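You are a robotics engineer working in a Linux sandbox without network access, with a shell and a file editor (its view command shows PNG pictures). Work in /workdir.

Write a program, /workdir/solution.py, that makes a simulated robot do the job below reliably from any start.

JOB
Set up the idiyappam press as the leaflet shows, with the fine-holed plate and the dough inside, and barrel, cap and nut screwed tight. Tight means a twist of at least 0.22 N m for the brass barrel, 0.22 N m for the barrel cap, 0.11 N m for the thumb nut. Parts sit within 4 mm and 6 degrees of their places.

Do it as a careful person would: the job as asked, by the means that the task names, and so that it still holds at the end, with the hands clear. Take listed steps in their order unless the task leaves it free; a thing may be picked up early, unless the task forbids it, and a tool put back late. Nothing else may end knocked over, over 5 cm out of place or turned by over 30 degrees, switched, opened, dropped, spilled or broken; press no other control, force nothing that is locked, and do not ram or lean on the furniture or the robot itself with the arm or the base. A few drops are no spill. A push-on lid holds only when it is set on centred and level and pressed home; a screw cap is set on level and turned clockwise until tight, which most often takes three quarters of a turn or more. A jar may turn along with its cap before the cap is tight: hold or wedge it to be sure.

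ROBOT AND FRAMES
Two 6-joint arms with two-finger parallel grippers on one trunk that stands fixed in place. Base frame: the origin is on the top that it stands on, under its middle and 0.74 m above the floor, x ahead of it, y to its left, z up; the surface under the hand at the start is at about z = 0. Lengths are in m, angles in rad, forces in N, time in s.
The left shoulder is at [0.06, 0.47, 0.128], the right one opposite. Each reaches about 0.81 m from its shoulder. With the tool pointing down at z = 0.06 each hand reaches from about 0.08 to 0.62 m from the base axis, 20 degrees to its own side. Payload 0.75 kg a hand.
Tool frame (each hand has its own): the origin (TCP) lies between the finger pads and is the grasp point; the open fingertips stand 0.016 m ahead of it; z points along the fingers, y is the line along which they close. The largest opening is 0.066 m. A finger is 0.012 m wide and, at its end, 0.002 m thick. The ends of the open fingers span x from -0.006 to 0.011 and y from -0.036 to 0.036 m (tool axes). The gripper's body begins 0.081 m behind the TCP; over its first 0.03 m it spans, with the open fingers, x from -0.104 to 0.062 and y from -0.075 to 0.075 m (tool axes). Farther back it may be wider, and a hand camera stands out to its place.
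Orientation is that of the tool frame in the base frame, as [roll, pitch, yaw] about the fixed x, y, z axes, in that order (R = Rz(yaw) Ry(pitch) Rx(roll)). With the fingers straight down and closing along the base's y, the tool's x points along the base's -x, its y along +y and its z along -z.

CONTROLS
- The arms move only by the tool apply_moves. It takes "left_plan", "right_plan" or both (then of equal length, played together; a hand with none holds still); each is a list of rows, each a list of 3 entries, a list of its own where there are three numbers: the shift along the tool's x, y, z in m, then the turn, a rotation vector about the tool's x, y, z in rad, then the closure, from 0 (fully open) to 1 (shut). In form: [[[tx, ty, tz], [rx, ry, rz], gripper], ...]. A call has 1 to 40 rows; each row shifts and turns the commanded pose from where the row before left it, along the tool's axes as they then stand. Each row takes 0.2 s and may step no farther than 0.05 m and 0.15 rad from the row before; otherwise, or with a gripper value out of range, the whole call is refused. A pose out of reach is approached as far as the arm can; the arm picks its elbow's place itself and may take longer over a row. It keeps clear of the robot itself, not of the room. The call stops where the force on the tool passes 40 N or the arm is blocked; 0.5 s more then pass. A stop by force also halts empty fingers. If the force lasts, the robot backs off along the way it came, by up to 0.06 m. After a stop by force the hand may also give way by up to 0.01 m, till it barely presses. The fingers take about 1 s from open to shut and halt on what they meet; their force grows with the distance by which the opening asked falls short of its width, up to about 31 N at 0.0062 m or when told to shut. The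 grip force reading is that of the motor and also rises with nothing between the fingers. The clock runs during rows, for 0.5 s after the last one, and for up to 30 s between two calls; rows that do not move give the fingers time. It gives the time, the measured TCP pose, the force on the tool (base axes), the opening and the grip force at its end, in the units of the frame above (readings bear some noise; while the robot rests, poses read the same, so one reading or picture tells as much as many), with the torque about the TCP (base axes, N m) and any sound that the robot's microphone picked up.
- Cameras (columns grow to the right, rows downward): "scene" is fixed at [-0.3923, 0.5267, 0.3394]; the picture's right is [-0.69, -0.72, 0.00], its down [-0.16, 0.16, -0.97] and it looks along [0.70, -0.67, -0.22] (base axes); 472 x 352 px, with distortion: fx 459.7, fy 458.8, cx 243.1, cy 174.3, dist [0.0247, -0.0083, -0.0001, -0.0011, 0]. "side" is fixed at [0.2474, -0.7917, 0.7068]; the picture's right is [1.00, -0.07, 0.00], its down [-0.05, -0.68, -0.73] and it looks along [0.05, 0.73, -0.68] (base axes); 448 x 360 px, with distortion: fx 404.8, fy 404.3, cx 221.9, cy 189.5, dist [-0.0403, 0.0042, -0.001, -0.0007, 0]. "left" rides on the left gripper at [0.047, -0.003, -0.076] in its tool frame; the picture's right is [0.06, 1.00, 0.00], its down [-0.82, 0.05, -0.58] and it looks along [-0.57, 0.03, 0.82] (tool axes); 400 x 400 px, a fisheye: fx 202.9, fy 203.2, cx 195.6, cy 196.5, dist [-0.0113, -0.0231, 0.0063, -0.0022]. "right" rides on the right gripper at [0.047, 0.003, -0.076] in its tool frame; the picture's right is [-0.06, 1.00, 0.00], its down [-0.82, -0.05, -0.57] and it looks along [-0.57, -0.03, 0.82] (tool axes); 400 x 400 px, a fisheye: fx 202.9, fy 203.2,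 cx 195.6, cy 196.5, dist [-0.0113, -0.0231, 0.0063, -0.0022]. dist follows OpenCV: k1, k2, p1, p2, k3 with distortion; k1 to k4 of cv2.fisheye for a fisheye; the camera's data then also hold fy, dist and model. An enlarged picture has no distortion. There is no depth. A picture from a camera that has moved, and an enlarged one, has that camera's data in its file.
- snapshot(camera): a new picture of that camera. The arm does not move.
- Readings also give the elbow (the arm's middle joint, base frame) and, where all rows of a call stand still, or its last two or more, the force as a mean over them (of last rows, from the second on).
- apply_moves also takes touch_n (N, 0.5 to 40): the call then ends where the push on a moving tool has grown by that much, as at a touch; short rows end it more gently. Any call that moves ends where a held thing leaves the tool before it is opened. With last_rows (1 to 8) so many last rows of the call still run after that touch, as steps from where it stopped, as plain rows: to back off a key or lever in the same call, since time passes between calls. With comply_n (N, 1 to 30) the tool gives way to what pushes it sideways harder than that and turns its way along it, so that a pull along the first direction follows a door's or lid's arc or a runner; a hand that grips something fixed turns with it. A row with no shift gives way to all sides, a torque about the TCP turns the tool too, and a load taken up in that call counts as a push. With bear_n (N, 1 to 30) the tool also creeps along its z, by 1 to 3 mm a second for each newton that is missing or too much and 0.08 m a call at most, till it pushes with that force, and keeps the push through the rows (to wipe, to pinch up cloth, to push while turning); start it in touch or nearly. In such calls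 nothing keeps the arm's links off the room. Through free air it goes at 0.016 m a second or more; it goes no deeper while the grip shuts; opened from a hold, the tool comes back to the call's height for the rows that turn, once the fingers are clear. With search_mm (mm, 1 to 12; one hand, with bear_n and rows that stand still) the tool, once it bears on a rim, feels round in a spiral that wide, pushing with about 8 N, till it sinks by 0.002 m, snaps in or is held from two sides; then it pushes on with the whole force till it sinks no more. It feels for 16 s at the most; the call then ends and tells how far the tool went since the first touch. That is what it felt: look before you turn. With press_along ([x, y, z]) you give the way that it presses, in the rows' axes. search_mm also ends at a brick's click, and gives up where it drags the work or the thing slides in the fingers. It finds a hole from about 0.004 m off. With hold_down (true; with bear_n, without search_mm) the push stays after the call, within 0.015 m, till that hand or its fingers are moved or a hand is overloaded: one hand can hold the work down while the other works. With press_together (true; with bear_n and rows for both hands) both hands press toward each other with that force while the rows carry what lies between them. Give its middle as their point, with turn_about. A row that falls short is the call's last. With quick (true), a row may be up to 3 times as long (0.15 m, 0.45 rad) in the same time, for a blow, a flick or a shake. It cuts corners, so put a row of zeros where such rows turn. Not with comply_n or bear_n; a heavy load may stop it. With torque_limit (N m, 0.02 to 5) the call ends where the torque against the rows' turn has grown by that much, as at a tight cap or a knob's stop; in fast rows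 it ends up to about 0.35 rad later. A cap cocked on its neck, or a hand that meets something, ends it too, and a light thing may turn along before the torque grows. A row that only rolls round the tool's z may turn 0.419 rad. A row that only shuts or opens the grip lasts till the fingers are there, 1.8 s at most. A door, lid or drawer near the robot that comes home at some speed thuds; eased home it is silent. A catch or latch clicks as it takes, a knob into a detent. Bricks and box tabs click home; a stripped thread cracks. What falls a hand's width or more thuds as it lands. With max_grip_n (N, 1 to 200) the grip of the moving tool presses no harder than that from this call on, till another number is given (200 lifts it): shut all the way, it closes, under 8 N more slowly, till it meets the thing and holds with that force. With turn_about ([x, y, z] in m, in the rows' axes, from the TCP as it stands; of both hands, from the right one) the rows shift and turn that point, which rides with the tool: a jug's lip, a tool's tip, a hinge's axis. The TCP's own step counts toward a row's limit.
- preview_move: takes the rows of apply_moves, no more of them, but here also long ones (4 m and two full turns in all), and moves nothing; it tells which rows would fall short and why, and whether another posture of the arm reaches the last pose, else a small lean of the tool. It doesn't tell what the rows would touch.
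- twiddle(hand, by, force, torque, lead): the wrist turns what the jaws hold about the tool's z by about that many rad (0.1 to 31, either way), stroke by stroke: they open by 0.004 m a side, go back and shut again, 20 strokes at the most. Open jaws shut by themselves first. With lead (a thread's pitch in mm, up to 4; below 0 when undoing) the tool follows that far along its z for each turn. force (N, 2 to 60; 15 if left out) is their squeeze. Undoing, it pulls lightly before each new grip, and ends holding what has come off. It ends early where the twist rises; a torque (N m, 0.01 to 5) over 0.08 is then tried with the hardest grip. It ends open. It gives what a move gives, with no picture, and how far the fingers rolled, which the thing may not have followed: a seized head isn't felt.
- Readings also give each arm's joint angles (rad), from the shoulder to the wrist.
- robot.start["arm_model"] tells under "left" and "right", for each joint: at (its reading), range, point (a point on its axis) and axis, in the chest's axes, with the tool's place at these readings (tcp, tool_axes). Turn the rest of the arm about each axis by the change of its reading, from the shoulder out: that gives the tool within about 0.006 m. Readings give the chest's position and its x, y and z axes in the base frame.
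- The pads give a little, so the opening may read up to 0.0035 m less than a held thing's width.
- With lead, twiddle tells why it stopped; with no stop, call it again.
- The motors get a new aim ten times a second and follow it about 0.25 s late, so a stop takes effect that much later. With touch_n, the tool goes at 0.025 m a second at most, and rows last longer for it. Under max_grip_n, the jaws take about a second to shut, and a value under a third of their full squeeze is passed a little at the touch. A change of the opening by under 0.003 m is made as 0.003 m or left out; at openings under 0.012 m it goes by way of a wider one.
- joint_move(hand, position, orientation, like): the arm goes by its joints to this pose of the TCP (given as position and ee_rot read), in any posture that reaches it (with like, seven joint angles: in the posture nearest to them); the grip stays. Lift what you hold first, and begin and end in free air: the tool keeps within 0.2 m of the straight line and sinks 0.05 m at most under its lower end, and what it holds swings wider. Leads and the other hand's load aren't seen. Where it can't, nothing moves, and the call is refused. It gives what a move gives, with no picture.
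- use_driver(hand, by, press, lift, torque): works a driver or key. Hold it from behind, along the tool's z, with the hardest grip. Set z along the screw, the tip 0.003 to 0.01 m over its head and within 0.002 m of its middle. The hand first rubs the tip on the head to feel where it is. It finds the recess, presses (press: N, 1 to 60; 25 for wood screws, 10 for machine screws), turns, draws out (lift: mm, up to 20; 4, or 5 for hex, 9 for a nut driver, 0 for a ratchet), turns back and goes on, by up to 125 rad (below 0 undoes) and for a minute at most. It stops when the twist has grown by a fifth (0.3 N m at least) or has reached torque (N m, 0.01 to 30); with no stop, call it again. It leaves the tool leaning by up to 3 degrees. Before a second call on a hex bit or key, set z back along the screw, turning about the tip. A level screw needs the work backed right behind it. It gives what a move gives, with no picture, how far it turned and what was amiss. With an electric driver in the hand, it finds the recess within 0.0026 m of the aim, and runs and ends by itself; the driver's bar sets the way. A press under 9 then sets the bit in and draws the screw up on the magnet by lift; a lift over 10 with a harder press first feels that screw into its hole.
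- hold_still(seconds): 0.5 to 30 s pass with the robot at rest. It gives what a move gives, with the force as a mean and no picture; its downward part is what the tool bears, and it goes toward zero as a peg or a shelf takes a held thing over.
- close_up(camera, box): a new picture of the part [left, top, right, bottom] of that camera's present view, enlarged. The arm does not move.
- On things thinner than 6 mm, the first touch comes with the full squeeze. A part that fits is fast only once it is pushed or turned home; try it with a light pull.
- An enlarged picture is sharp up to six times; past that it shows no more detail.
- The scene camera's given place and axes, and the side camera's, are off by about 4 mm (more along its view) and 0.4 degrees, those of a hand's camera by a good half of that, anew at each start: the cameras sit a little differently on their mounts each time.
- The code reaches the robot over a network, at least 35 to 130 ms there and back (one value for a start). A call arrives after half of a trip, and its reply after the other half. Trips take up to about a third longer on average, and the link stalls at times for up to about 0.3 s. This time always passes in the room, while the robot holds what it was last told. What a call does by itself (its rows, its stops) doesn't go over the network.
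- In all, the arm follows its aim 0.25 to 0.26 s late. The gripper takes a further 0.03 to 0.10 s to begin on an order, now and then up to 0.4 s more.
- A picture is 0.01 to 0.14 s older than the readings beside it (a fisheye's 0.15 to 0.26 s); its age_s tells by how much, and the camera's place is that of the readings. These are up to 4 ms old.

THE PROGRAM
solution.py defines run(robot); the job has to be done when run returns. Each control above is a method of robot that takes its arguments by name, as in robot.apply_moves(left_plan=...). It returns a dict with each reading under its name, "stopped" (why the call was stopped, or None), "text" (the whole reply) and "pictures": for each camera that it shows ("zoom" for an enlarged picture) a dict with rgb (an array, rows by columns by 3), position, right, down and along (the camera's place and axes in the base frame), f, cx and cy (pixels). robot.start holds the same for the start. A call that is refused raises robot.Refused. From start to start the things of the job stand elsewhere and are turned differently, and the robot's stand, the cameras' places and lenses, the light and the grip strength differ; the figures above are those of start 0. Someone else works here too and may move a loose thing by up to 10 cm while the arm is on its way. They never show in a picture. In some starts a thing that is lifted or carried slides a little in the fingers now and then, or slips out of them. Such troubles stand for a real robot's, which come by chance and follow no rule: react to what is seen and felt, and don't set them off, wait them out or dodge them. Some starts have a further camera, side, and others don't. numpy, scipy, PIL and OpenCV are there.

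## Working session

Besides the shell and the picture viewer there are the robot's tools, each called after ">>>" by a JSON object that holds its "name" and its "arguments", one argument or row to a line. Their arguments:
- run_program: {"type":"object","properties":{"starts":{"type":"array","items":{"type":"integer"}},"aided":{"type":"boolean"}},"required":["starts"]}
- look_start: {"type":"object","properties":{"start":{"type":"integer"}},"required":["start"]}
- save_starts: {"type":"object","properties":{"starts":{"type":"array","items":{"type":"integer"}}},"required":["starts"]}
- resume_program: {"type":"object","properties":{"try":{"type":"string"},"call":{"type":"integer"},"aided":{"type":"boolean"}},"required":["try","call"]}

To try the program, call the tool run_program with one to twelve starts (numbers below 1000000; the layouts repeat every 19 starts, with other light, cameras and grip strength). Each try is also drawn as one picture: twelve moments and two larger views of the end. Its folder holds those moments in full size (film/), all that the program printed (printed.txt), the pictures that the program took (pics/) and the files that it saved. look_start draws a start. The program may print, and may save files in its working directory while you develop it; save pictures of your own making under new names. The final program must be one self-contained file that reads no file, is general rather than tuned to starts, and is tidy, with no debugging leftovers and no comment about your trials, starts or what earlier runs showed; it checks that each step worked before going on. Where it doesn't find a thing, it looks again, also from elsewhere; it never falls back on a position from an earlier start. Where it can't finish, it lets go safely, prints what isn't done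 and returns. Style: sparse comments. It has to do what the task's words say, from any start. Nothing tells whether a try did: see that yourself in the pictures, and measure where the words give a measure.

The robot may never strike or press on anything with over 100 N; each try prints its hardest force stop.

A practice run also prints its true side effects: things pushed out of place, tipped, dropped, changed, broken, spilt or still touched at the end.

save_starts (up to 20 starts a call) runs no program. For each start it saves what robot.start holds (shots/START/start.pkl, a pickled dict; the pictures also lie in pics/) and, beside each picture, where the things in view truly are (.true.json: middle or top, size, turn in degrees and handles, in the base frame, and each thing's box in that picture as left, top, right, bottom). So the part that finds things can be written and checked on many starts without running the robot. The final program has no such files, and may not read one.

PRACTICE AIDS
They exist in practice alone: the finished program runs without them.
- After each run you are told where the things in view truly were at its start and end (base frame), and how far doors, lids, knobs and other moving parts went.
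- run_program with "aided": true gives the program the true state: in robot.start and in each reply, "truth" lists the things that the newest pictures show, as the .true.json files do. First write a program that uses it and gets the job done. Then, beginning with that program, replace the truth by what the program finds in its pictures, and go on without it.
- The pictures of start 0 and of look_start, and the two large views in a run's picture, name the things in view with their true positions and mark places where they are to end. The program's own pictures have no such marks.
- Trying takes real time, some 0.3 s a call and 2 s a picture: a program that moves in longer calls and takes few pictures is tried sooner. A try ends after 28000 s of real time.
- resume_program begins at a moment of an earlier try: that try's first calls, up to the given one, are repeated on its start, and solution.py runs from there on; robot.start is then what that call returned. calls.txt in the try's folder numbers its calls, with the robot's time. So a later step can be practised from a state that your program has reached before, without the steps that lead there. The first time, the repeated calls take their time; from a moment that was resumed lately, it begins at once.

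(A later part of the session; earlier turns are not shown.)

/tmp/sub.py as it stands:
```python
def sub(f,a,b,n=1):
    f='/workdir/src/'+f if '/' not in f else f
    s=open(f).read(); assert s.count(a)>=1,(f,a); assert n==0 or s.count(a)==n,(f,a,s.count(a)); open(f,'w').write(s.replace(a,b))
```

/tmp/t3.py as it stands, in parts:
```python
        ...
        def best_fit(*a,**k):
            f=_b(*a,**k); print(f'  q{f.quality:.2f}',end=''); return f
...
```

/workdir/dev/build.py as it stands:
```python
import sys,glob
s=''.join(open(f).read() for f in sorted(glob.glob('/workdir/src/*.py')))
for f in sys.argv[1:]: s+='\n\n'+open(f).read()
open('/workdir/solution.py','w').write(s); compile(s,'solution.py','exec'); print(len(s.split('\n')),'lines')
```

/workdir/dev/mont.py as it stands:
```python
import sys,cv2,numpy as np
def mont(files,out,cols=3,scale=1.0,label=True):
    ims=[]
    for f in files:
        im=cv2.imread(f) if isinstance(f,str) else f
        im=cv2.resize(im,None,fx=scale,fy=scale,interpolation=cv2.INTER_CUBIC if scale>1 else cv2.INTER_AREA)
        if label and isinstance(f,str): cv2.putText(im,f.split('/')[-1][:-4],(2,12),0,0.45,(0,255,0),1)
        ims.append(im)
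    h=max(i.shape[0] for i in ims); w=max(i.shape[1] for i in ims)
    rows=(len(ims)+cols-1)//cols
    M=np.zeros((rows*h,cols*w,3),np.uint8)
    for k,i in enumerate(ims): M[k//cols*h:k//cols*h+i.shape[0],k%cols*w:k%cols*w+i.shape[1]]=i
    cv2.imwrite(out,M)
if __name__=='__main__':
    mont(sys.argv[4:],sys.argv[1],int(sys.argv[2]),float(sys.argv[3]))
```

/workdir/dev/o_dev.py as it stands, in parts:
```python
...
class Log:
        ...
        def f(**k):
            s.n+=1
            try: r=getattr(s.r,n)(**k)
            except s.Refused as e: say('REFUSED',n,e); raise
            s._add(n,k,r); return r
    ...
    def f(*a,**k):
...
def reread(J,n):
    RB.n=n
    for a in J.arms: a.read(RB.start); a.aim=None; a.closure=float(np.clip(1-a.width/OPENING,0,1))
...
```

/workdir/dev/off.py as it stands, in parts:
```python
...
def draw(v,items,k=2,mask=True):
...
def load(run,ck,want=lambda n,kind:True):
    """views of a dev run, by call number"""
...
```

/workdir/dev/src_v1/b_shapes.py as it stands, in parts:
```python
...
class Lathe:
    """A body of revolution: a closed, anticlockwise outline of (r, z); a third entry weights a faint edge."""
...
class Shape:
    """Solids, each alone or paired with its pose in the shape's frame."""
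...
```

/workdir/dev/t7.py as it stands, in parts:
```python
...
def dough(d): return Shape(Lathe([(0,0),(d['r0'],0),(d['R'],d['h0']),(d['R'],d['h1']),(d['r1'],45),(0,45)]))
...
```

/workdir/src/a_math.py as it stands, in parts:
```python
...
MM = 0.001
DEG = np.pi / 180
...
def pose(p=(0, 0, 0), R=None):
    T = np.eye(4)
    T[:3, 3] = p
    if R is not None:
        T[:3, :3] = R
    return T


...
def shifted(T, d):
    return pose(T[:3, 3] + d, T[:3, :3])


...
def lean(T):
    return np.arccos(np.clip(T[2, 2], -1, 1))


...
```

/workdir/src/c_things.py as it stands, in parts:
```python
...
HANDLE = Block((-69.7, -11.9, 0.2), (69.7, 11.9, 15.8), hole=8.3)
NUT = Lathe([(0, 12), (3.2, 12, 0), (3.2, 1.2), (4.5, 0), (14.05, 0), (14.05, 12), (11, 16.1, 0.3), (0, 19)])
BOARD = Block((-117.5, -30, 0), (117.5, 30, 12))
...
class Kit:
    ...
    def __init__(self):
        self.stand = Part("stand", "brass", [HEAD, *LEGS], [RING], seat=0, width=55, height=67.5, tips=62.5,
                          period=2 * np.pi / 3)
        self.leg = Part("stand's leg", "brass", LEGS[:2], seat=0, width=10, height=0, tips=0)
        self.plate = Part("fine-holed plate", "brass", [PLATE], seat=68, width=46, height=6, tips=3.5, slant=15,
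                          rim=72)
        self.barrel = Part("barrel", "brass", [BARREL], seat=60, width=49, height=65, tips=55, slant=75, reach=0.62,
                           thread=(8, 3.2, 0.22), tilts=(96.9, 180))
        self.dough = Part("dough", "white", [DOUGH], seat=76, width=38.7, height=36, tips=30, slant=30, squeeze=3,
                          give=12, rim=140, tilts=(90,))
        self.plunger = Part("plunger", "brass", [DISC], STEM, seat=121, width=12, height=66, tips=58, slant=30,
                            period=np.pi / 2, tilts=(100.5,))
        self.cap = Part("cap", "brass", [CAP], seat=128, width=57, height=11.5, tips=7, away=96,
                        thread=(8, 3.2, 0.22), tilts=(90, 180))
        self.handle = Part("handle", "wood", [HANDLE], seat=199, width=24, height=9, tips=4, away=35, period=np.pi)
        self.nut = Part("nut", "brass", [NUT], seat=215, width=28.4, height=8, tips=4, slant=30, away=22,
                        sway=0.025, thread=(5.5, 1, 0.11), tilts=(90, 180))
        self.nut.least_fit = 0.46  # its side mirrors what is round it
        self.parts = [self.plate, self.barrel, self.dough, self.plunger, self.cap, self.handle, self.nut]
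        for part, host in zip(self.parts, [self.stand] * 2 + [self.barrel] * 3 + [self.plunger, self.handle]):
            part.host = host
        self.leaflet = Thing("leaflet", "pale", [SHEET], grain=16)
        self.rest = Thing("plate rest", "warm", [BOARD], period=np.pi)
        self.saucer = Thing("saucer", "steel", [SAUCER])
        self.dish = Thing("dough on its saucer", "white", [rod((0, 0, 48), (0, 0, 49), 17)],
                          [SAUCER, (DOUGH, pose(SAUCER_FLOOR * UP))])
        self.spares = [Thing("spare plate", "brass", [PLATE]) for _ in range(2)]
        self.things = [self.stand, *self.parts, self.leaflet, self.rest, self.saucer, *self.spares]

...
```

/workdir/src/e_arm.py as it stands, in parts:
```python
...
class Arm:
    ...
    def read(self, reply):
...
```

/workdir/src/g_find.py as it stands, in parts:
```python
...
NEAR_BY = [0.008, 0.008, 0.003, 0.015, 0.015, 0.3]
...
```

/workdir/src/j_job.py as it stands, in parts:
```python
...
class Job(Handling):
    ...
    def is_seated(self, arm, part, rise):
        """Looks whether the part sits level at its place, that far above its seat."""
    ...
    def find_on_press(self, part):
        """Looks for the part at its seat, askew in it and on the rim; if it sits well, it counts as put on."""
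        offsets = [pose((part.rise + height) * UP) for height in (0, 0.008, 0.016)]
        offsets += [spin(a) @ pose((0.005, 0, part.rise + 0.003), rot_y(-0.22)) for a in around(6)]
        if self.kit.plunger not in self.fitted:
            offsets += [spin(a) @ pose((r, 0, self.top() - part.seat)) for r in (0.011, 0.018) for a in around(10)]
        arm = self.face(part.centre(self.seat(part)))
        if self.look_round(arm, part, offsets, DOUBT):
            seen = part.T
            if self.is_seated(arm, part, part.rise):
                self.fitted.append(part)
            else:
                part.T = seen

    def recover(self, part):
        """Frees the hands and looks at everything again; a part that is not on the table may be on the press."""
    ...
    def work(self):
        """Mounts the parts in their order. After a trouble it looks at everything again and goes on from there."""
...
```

```bash
cd /workdir; cat > /tmp/e3.py <<'EOF'
exec(open('/tmp/sub.py').read())
sub('j_job.py','''            if self.is_seated(arm, part, part.rise):
                self.fitted.append(part)''','''            if lean(seen) < 5 * DEG and self.is_seated(arm, part, part.rise):
                self.fitted.append(part)''')
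sub('c_things.py','''        self.nut.least_fit = 0.46  # its side mirrors what is round it
''','''        self.dough.least_fit = 0.6  # its outline is much like the barrel's bore
        self.nut.least_fit = 0.46  # its side mirrors what is round it
''')
EOF
python3 /tmp/e3.py; cat > dev/o_t.py <<'EOF'
def go(J):
    reread(J,259); J.recover(J.to_do[0]); J.work(); print([p.name for p in J.to_do])
def run(robot,_run=run):
    global RESUME
    RESUME='/workdir/runs/080_start86/ck_251.pkl'; _run(robot)
EOF
python3 dev/build.py dev/o_dev.py dev/o_t.py
```

```text
2236 lines
```

>>> {"name": "resume_program", "arguments": {
  "try": "080_start86",
  "call": 259,
  "aided": true
}}

```text
start 86: the program ran to its end; ended at 1529 s after 612 calls; force stops 0; side effects: none; picture: runs/082_start86/film.png
truly, at the start (base frame, m): press stand middle [0.229, -0.105, 0.036], turned -178.0 degrees; fine-holed plate middle [0.279, 0.178, 0.026], turned -90.0 degrees; dough roll middle [0.059, 0.225, 0.027], turned -61.0 degrees; brass plunger middle [0.035, -0.298, 0.053], turned 178.0 degrees; cross handle middle [0.217, -0.359, 0.008], turned -175.0 degrees; brass barrel middle [0.11, 0.077, 0.029], turned -167.0 degrees; barrel cap middle [0.074, -0.127, 0.012], turned 30.0 degrees; thumb nut middle [0.262, -0.271, 0.01], turned 148.0 degrees; steel canister middle [0.54, 0.52, 0.068], turned -76.0 degrees; star plate middle [0.279, 0.258, 0.026], turned -90.0 degrees; plate rest middle [0.279, 0.178, 0.011], turned -90.0 degrees; slotted plate middle [0.278, 0.098, 0.026], turned -60.0 degrees
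truly, at the end (base frame, m): press stand middle [0.229, -0.105, 0.036], turned -178.0 degrees; fine-holed plate middle [0.228, -0.104, 0.072], turned -42.0 degrees; dough roll middle [0.229, -0.105, 0.099], turned 43.0 degrees; brass plunger middle [0.229, -0.106, 0.173], turned -27.0 degrees; cross handle middle [0.229, -0.106, 0.207], turned 62.0 degrees; brass barrel middle [0.229, -0.105, 0.1], turned -110.0 degrees; barrel cap middle [0.229, -0.105, 0.14], turned 106.0 degrees; thumb nut middle [0.229, -0.106, 0.224], turned 26.0 degrees; steel canister middle [0.54, 0.52, 0.068], turned -76.0 degrees; star plate middle [0.279, 0.258, 0.026], turned -90.0 degrees; plate rest middle [0.279, 0.178, 0.011], turned -90.0 degrees; steel saucer middle [0.059, 0.225, 0.006], turned -61.0 degrees
Trouble: the right arm was stopped on its way.
Trouble: the nut is not where it was.
[]
```

```bash
cd /workdir; python3 dev/lg.py 082 | cut -c1-200 | head -50; grep -n " x \|!!" runs/082_start86/log.txt | grep -v torque | cut -c1-200
```

```text
# 082_start86
RECOVER@259 
 293 doug: l40 [280 10 0]L0 r0 
 350 plun: r30 
 387 cap:: r30 [380 -280 0]L0 r0 5.2 5.2 5.2 0.4T 0.1T 
 511 hand: r0 lowq@545(plun 0.55) 
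 546 nut:: r0 !@556<stopped in row 5 (right hand): the held thing left the tool; the commanded pose is now the measured one> X@556<the right arm was stopped on its way> RECOVER@556 lowq@590(nut  0.47)
 592 nut:: r90 [305 -212 14]L90 lowq@595(nut  0.45) X@595<the nut is not where it was> RECOVER@595 lowq@623(nut  0.48) lowq@623(nut  0.55) lowq@623(nut  0.55) lowq@623(nut  0.55) missing:-5] 
 625 nut:: r90 [305 -212 14]L90 lowq@628(nut  0.54) lowq@630(nut  0.58) lowq@632(nut  0.56) lowq@636(nut  0.58) lowq@639(nut  0.56) lowq@643(nut  0.55) r40 [310 -220 0]L0 r0 5.2 5.2 5.2 5.2 5.2 5.2 5.
205: 556  936    !! right joints allow a turn about the tool's z of: [2.269, -3.665] | stopped in row 5 (right hand): the held thing left the tool; the commanded pose is now the measured one
206: 556  936    x the right arm was stopped on its way
207: 556  936   x the right arm was stopped on its way
231: 595 1043    x the nut is not where it was
232: 595 1043   x the nut is not where it was
```

```bash
cd /workdir; python3 dev/lg.py 082_start86 546 665 | cut -c1-160 | grep -v "find_press\|place_stand"; python3 dev/mont.py /tmp/m.png 3 1 runs/082_start86/v0590.jpg runs/082_start86/v0595.jpg runs/082_start86/v0623.jpg runs/082_start86/v0628.jpg runs/082_start86/v0636.jpg runs/082_start86/v0643.jpg
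```

```text
# 082_start86
546 920 fit handle q0.81 d [-0.6 0.9 -0.1 -0. 0.2 0.1] at [229.5 -105. 199.1] L0.2 err [1.5 -1. 0.1]
546 920 -> is_seated True
546 920 -> mount true [0.228, -0.104, 0.207] yaw 160.0 tilt 0
546 920 == mount nut: ck_546
546 920 mount nut
546 920 hop nut right tilt 0 None
546 920 pick right nut [0 0 20]L180
549 927 fit nut q0.67 d [-0.5 0.1 0.9 0.1 -0. -0.1] at [263.2 -271.6 0.9] L0.1 err [1.6 -0.6 0.1]
551 929 fit nut q0.68 d [0. 0.1 -0.1 0. 0.1 0.1] at [263.2 -271.5 0.8] L0.2 err [1.6 -0.5 0. ]
553 931 fit nut q0.67 d [-0.3 0.1 0.4 0.1 0. -0. ] at [262.9 -271.4 1.2] L0.3 err [1.4 -0.5 0.4]
554 933 close_on right nut
555 934 -> close_on w26.6
556 936 !! stopped in row 5 (right hand): the held thing left the tool; the commanded pose is now the measured one
556 936 x the right arm was stopped on its way
556 936 x the right arm was stopped on its way
556 936 == recover: ck_556
556 936 recover nut
556 936 free_hands
563 944 take_stock nut
582 981 search (.,.,.,.) nut
590 1002 spot [0.29 -0.33 0.02] views 4
590 1002 == viewed from 582: ck_590
590 1002 fit nut q0.47 d [0.2 0. 0.1 0.4 0.1 -1.2] at [288.9 -321.9 13.2] L90.2 err [3.1 -5.9 -0.8]
590 1002 fit nut q0.56 d [0.2 0.1 -1.2 3.3 0.9 0.9] at [292.6 -333.4 12. ] L86.9 err [2.4 0.5 -1.6]
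590 1002 fit nut q0.56 d [0.2 0.1 -1.1 3.1 0.8 1.3] at [292.6 -333.5 11.9] L86.8 err [1.8 0.3 -2. ]
590 1002 fit nut q0.55 d [0. 0. -0. -0.1 -0. -0. ] at [292.4 -333.5 13.1] L90.4 err [1.7 0.3 -1.4]
590 1002 -> search nut [2 0 -2] [293 -333 12]L87 true [0.288, -0.325, 0.014] yaw -164.0 tilt 90
590 1002 -> take_stock stand [2 0 0] fine-ho [2 0 0] barrel [1 0 0] dough [2 0 -1] plunger [2 0 0] cap [2 0 1] handle [2 0 0] nut [2 0 -2] leaflet [2 2 -1] plat
591 1014 look_round right handle
592 1014 -> look_round True
592 1014 == mount nut: ck_592
592 1014 mount nut
592 1014 hop nut right tilt 90 [305 -212 14]L90
592 1014 pick right nut [-11 3 11]L90
595 1043 fit nut q0.45 d [0.3 -1.4 4.1 -1. -0.3 -0.4] at [292.9 -334.9 16. ] L87.9 err [2.2 -1. 2. ]
595 1043 x the nut is not where it was
595 1043 x the nut is not where it was
595 1043 == recover: ck_595
595 1043 recover nut
595 1043 free_hands
597 1046 take_stock nut
615 1085 search (.,.,.,.) nut
623 1105 spot [0.29 -0.33 0.02] views 4
623 1105 == viewed from 615: ck_623
623 1105 fit nut q0.48 d [0.1 -0. 0.1 0. 0. -0.7] at [288.8 -321.9 12.9] L90.9 err [2.8 -5.9 -1.1]
623 1105 fit nut q0.55 d [0. 0. -0. 0. 0. 0.2] at [292.2 -333.8 13. ] L90.6 err [1.5 0. -1.5]
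623 1105 fit nut q0.55 d [0. 0. -0. 0.1 0. 0.2] at [292.2 -333.8 13. ] L90.5 err [1.3 -0. -1. ]
623 1105 fit nut q0.55 d [0. -0. -0. 0. 0. -0.] at [292.1 -333.8 13. ] L90.5 err [2.1 0.2 -1.1]
623 1105 -> search nut [2 0 -1] [292 -334 13]L91 true [0.288, -0.325, 0.014] yaw -164.0 tilt 90
623 1105 -> take_stock stand [1 -1 0] fine-ho [2 0 0] barrel [1 -1 0] dough [2 -1 -1] plunger [1 -1 0] cap [1 -1 1] handle [2 -1 -1] nut [2 0 -1] leaflet [2 2 -
624 1116 look_round right handle
625 1116 -> look_round True
625 1116 == mount nut: ck_625
625 1116 mount nut
625 1116 hop nut right tilt 90 [305 -212 14]L90
625 1116 pick right nut [-10 3 11]L90
628 1142 fit nut q0.54 d [0.3 -0.1 2.3 -0.6 -0.2 0.2] at [292.5 -333.9 15.3] L91.3 err [1.8 -0.1 0.7]
630 1144 fit nut q0.58 d [-0.4 0.1 -1.1 -0.1 -0. 0.4] at [292.1 -333.7 14.2] L91.3 err [1.4 0. -0.4]
632 1145 fit nut q0.56 d [0. -0.2 0.2 0.2 0.1 -0. ] at [292.1 -333.9 14.4] L91.1 err [1.4 -0.1 -0.2]
633 1146 close_on right nut
634 1148 -> close_on w27.0
636 1150 fit nut q0.58 d [0. -0.2 -0.1 0.8 0.2 0.1] at [291.5 -334.4 54. ] L90.6 err [1.7 -0.6 0.5]
636 1150 put_down right [305 -212 14]L90 [-11 0 11]L90
639 1161 fit nut q0.56 d [-0. -0.1 -0.1 -0. -0. -0.1] at [305. -213.2 51.4] L90.1 err [1.7 -1.1 -0. ]
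643 1168 fit nut q0.55 d [0.6 0.8 1.7 1.1 0.6 -0.1] at [306. -211.2 15.7] L91.3 err [1.7 -0.1 1.1]
643 1168 hop nut right tilt 40 [310 -220 0]L0
643 1168 pick right nut [-10 3 15]L140
647 1188 fit nut q0.67 d [0.3 -0.9 -2.1 -0.5 -0.3 0.2] at [306.2 -212.1 13.7] L90.7 err [1.9 -1. -0.9]
649 1190 fit nut q0.64 d [-0.1 -0.1 -0.1 -0.2 -0.1 0.7] at [306.1 -212.2 13.6] L90.4 err [1.9 -1. -0.9]
651 1192 fit nut q0.65 d [0.4 0.1 0. -0.1 -0. -2.2] at [306.5 -212.1 13.6] L90.3 err [2. -1.1 -0.8]
651 1192 close_on right nut
652 1194 -> close_on w27.0
654 1196 fit nut q0.61 d [-0.3 0.2 -0.5 -0.1 -0.8 0.7] at [305.6 -212.1 52.9] L89.7 err [1.3 -1. -0.5]
654 1196 put_down right [310 -220 0]L0 [5 -9 15]L140
656 1204 fit nut q0.63 d [0. 0. 0.1 0.1 -0. 0.1] at [308.7 -219.1 40.6] L0.3 err [1.4 -0.9 0.8]
660 1210 fit nut q0.67 d [-0.6 0.8 0.9 0.1 -0.2 0. ] at [309.4 -219.2 0.9] L0.3 err [1.1 0. 0.1]
660 1210 hop nut right tilt 0 None
660 1210 pick right nut [0 0 20]L180
663 1220 fit nut q0.67 d [-0.1 0.4 0.3 -0.1 0.1 0. ] at [309.3 -218.8 1.2] L0.1 err [1. 0.5 0.3]
665 1222 fit nut q0.67 d [-0.2 -0.3 -0.5 -0.1 0.2 -0. ] at [309.1 -219. 0.6] L0.1 err [0.8 0.2 -0.2]
```

View /tmp/m.png

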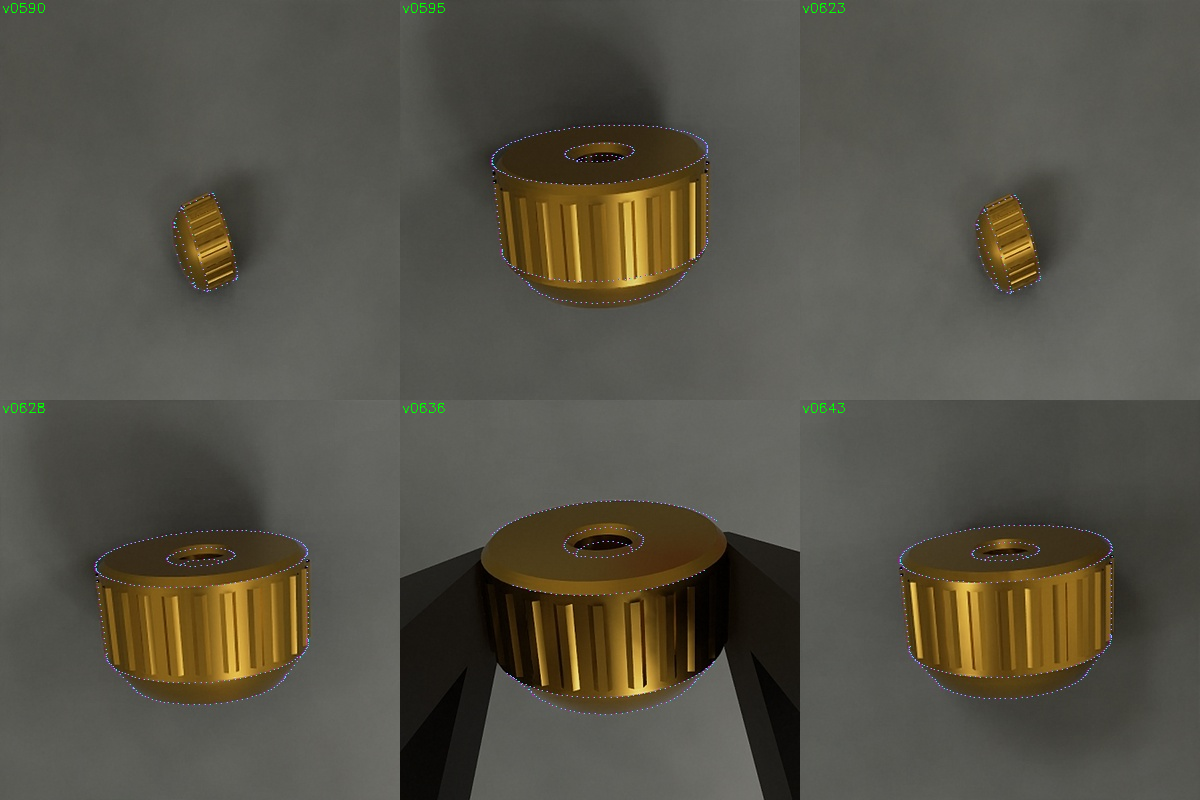

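```bash
cd /workdir; sed -n 1,60p src/b_shapes.py; cat > /tmp/t6.py <<'EOF'
exec(open('/workdir/dev/off.py').read())
import re
def cases(run,ck,calls):
    V,K,A,log=load(run,f'{run}/{ck}.pkl',lambda c,k:c in calls); return V,K
V,K=cases('082_start86','ck_625',(595,628,630,636,643,647,649,654))
C=[]
T0=K.nut.T
lying=lambda p,L:shifted(T0,np.array(p)*MM-T0[:3,3])
V2,K2=cases('082_start86','ck_546',(549,551,553,660,663))
for c in (595,628,630): C.append((c,V[c],T0,NEAR_BY))
C.append((636,V[636],lying((291.5,-334.4,54),90),NEAR_BY))
for c in (549,551,553): C.append((c,V2[c],K2.nut.T,NEAR_BY))
for c in (660,663): C.append((c,V2[c],pose((0.3094,-0.2192,0)),NEAR_BY))
P={'old':[(0, 12), (3.2, 12, 0), (3.2, 1.2), (4.5, 0), (14.05, 0), (14.05, 12), (11, 16.1, 0.3), (0, 19)],
'ch':[(0, 12), (3.2, 12, 0), (3.2, 1.2), (4.5, 0), (13, 0),(14.05,1), (14.05, 12), (11, 16.1, 0.3), (0, 19)],
'ch2':[(0, 12), (3.2, 12, 0), (3.2, 1.2), (4.3, 0), (12.8, 0),(13.9,1), (13.9, 12), (11, 16.1, 0.3), (0, 19)],
'ch3':[(0, 12), (3.2, 12, 0), (3.2, 1.2), (4.5, 0), (13, 0),(14.05,1), (14.05, 12,0.6), (11, 16.1, 0.3), (0, 19)],
'ch4':[(0, 12), (3.2, 12, 0), (3.2, 1), (4.2, 0), (13, 0),(14.05,1), (14.05, 12), (11, 16.1, 0.3), (0, 19)],
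'ch5':[(0, 12), (3.2, 12, 0), (3.2, 1.5), (4.5, 0), (13, 0),(14.05,1), (14.05, 12), (11, 16.1, 0.3), (0, 19)],
}
for k,p in P.items():
    s=Shape(Lathe(p)); F=[best_fit([v],s,T,sp) for c,v,T,sp in C]
    print(k,' '.join(f'{f.quality:.2f}/{f.T[2,3]*1e3:.1f}' for f in F))
    if k=='ch':
        for i in (0,3,4): cv2.imwrite(f'/tmp/a{i}.png',draw(C[i][1],[(s,F[i].T)],1,False))
EOF
python3 /tmp/t6.py;  python3 dev/mont.py /tmp/m.png 3 1 /tmp/a0.png /tmp/a3.png /tmp/a4.png
```

```text
# ---------------------------------------------------------------- shapes

def segment(a, b, normal, step):
    n = max(2, int(norm(b - a) / step))
    t = (np.arange(n)[:, None] + 0.5) / n
    return a + t * (b - a), np.tile(unit(b - a), (n, 1)), np.tile(normal, (n, 1)), np.ones(n)


def circle(radius, step):
    a = around(max(8, int(2 * np.pi * radius / step)))
    return np.c_[np.cos(a), np.sin(a), 0 * a]


class Lathe:
    """A body of revolution: a closed, anticlockwise outline of (r, z); a third entry weights a faint edge."""

    def __init__(self, outline):
        self.P = np.array([p[:2] for p in outline], float) * MM
        self.weight = np.array([p[2] if len(p) > 2 else 1.0 for p in outline]) * (self.P[:, 0] > 0)
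        self.D = np.roll(self.P, -1, 0) - self.P
        self.N = unit(self.D[:, ::-1] * [1, -1])

    def surface(self, step):
        rings = [p + t * d for p, d in zip(self.P, self.D) for t in np.arange(0, 1, step / norm(d))]
        return np.concatenate([r * circle(r, step) + z * UP for r, z in rings if r > 0])

    def edges(self, eye, step):
        out = []
        corner = unit(self.N + np.roll(self.N, 1, 0))
        for (r, z), (nr, nz), w in zip(self.P, corner, self.weight):
            if w > 0:
                e = circle(r, step)
                out.append((r * e + z * UP, np.cross(UP, e), nr * e + nz * UP, np.full(len(e), w)))
        for (r, z), (dr, dz), (nr, nz) in zip(self.P, self.D, self.N):
            k = (r * nr - nz * (eye[2] - z)) / (nr * np.hypot(eye[0], eye[1]) + 1e-12)
            if nr > 0.2 and abs(k) < 1 and abs(dz) > 2 * MM:
                for a in heading(eye) + np.arccos(k) * np.array([-1, 1]):
                    e = np.array([np.cos(a), np.sin(a), 0])
                    out.append(segment(r * e + z * UP, (r + dr) * e + (z + dz) * UP, nr * e + nz * UP, step))
        return out

    def hit(self, O, V):
        """How far along each ray O + t V it first meets the surface."""
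        first = np.full(len(O), np.inf)
        a0, b0, c0 = (V[:, :2] ** 2).sum(1), (O[:, :2] * V[:, :2]).sum(1), (O[:, :2] ** 2).sum(1)
        for (r, z), (dr, dz) in zip(self.P, self.D):
            if abs(dz) < 1e-7:
                t = (z - O[:, 2]) / (V[:, 2] + 1e-15)
                rr = c0 + t * (2 * b0 + t * a0)
                ok = (t > 0) & (rr >= min(r, r + dr) ** 2) & (rr <= max(r, r + dr) ** 2)
                first = np.where(ok, np.minimum(first, t), first)
            elif r > 0 or dr > 0:
                u, v = r + dr / dz * (O[:, 2] - z), dr / dz * V[:, 2]
                a, b, c = a0 - v * v + 1e-15, b0 - u * v, c0 - u * u
                disc = b * b - a * c
                for t in (-b + np.sqrt(np.maximum(disc, 0)) * np.array([[-1], [1]])) / a:
                    s = (O[:, 2] + t * V[:, 2] - z) / dz
                    first = np.where((disc > 0) & (t > 0) & (s >= 0) & (s <= 1), np.minimum(first, t), first)
old 0.52/15.5 0.54/15.3 0.57/14.2 0.58/54.0 0.67/0.9 0.68/0.8 0.67/1.2 0.68/0.9 0.66/1.2
ch 0.54/13.2 0.54/15.0 0.60/13.5 0.61/53.4 0.65/1.0 0.65/1.0 0.65/1.6 0.67/1.5 0.66/1.4
ch2 0.56/15.0 0.56/16.3 0.61/14.9 0.64/53.9 0.65/2.6 0.64/2.2 0.66/2.5 0.67/2.9 0.66/2.9
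ch3 0.57/13.0 0.56/12.5 0.62/13.4 0.65/53.2 0.60/1.1 0.60/1.1 0.63/1.8 0.64/1.8 0.61/1.3
ch4 0.56/15.3 0.56/15.1 0.62/13.4 0.65/53.7 0.65/1.0 0.65/1.0 0.65/1.6 0.67/1.5 0.66/1.4
ch5 0.54/15.3 0.55/15.1 0.59/13.4 0.60/53.1 0.65/1.0 0.65/1.0 0.65/1.6 0.67/1.5 0.66/1.4
```

View /tmp/m.png

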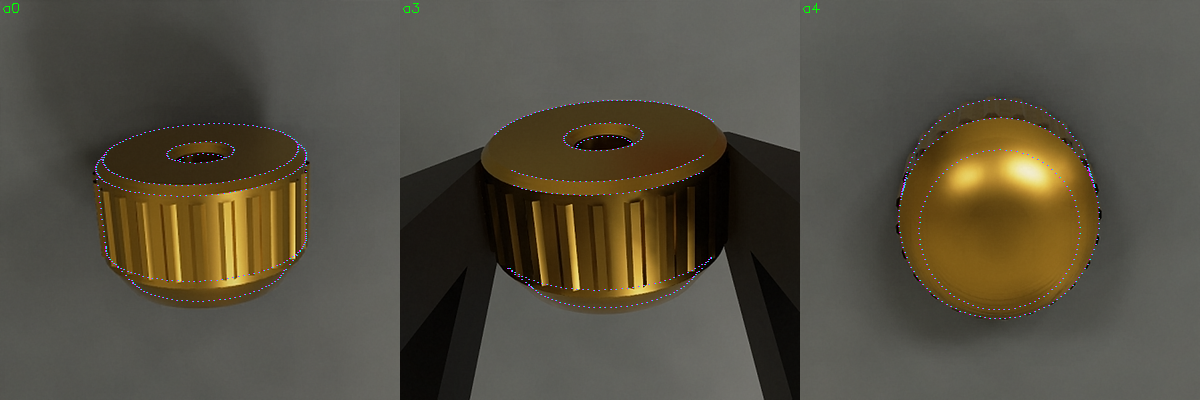

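```bash
cd /workdir; python3 - <<'EOF'
s=open('/tmp/t6.py').read()
a=s.index("'ch':"); b=s.index("}\nfor k")
s=s[:a]+"""'ch':[(0, 12), (3.2, 12, 0), (3.2, 0.1), (4.2, -0.9), (13.1, -0.9),(14.05,0), (14.05, 12), (11, 16.1, 0.3), (0, 19)],
'c2':[(0, 12), (3.2, 12, 0), (3.2, 0.1), (4.2, -0.9), (13.1, -0.9,0.6),(14.05,0), (14.05, 12), (11, 16.1, 0.3), (0, 19)],
'c3':[(0, 12), (3.2, 12, 0), (3.2, 0.3), (4.4, -0.9), (13.1, -0.9),(14.05,0), (14.05, 12), (11, 16.1, 0.3), (0, 19)],
'c4':[(0, 12), (3.2, 12, 0), (3.2, 0), (4.2, -1), (13, -1),(14.05,0), (14.05, 12), (11, 16.1, 0.3), (0, 19)],
'c5':[(0, 12), (3.2, 12, 0), (3.2, 0), (4.2, -0.7), (13.1, -0.7),(14.05,0), (14.05, 12), (11, 16.1, 0.3), (0, 19)],
"""+s[b:]
open('/tmp/t6.py','w').write(s)
EOF
python3 /tmp/t6.py
```

```text
old 0.52/15.5 0.54/15.3 0.57/14.2 0.58/54.0 0.67/0.9 0.68/0.8 0.67/1.2 0.68/0.9 0.66/1.2
ch 0.68/13.6 0.66/13.1 0.71/13.5 0.77/53.3 0.67/0.9 0.68/0.8 0.67/1.2 0.67/0.8 0.67/1.2
c2 0.67/13.6 0.65/13.1 0.70/13.5 0.76/53.3 0.67/0.9 0.68/0.8 0.67/1.2 0.67/0.8 0.67/1.2
c3 0.66/13.5 0.64/13.1 0.69/13.6 0.75/53.3 0.67/0.9 0.68/0.8 0.67/1.2 0.67/0.8 0.67/1.2
c4 0.70/13.5 0.69/13.1 0.74/13.4 0.79/53.1 0.67/0.9 0.68/0.8 0.67/1.2 0.67/0.8 0.66/1.0
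c5 0.57/13.9 0.55/14.7 0.61/13.8 0.66/53.6 0.67/0.9 0.68/0.8 0.67/1.2 0.67/0.8 0.67/1.2
```

```bash
cd /workdir; cat > /tmp/e4.py <<'EOF'
exec(open('/tmp/sub.py').read())
sub('c_things.py','''NUT = Lathe([(0, 12), (3.2, 12, 0), (3.2, 1.2), (4.5, 0), (14.05, 0), (14.05, 12), (11, 16.1, 0.3), (0, 19)])''',
'''NUT = Lathe([(0, 12), (3.2, 12, 0), (3.2, 0), (4.2, -1), (13, -1), (14.05, 0), (14.05, 12), (11, 16.1, 0.3), (0, 19)])''')
EOF
python3 /tmp/e4.py; cp -r src /tmp/src_bak9; python3 dev/build.py dev/o_dev.py
```

```text
2229 lines
```

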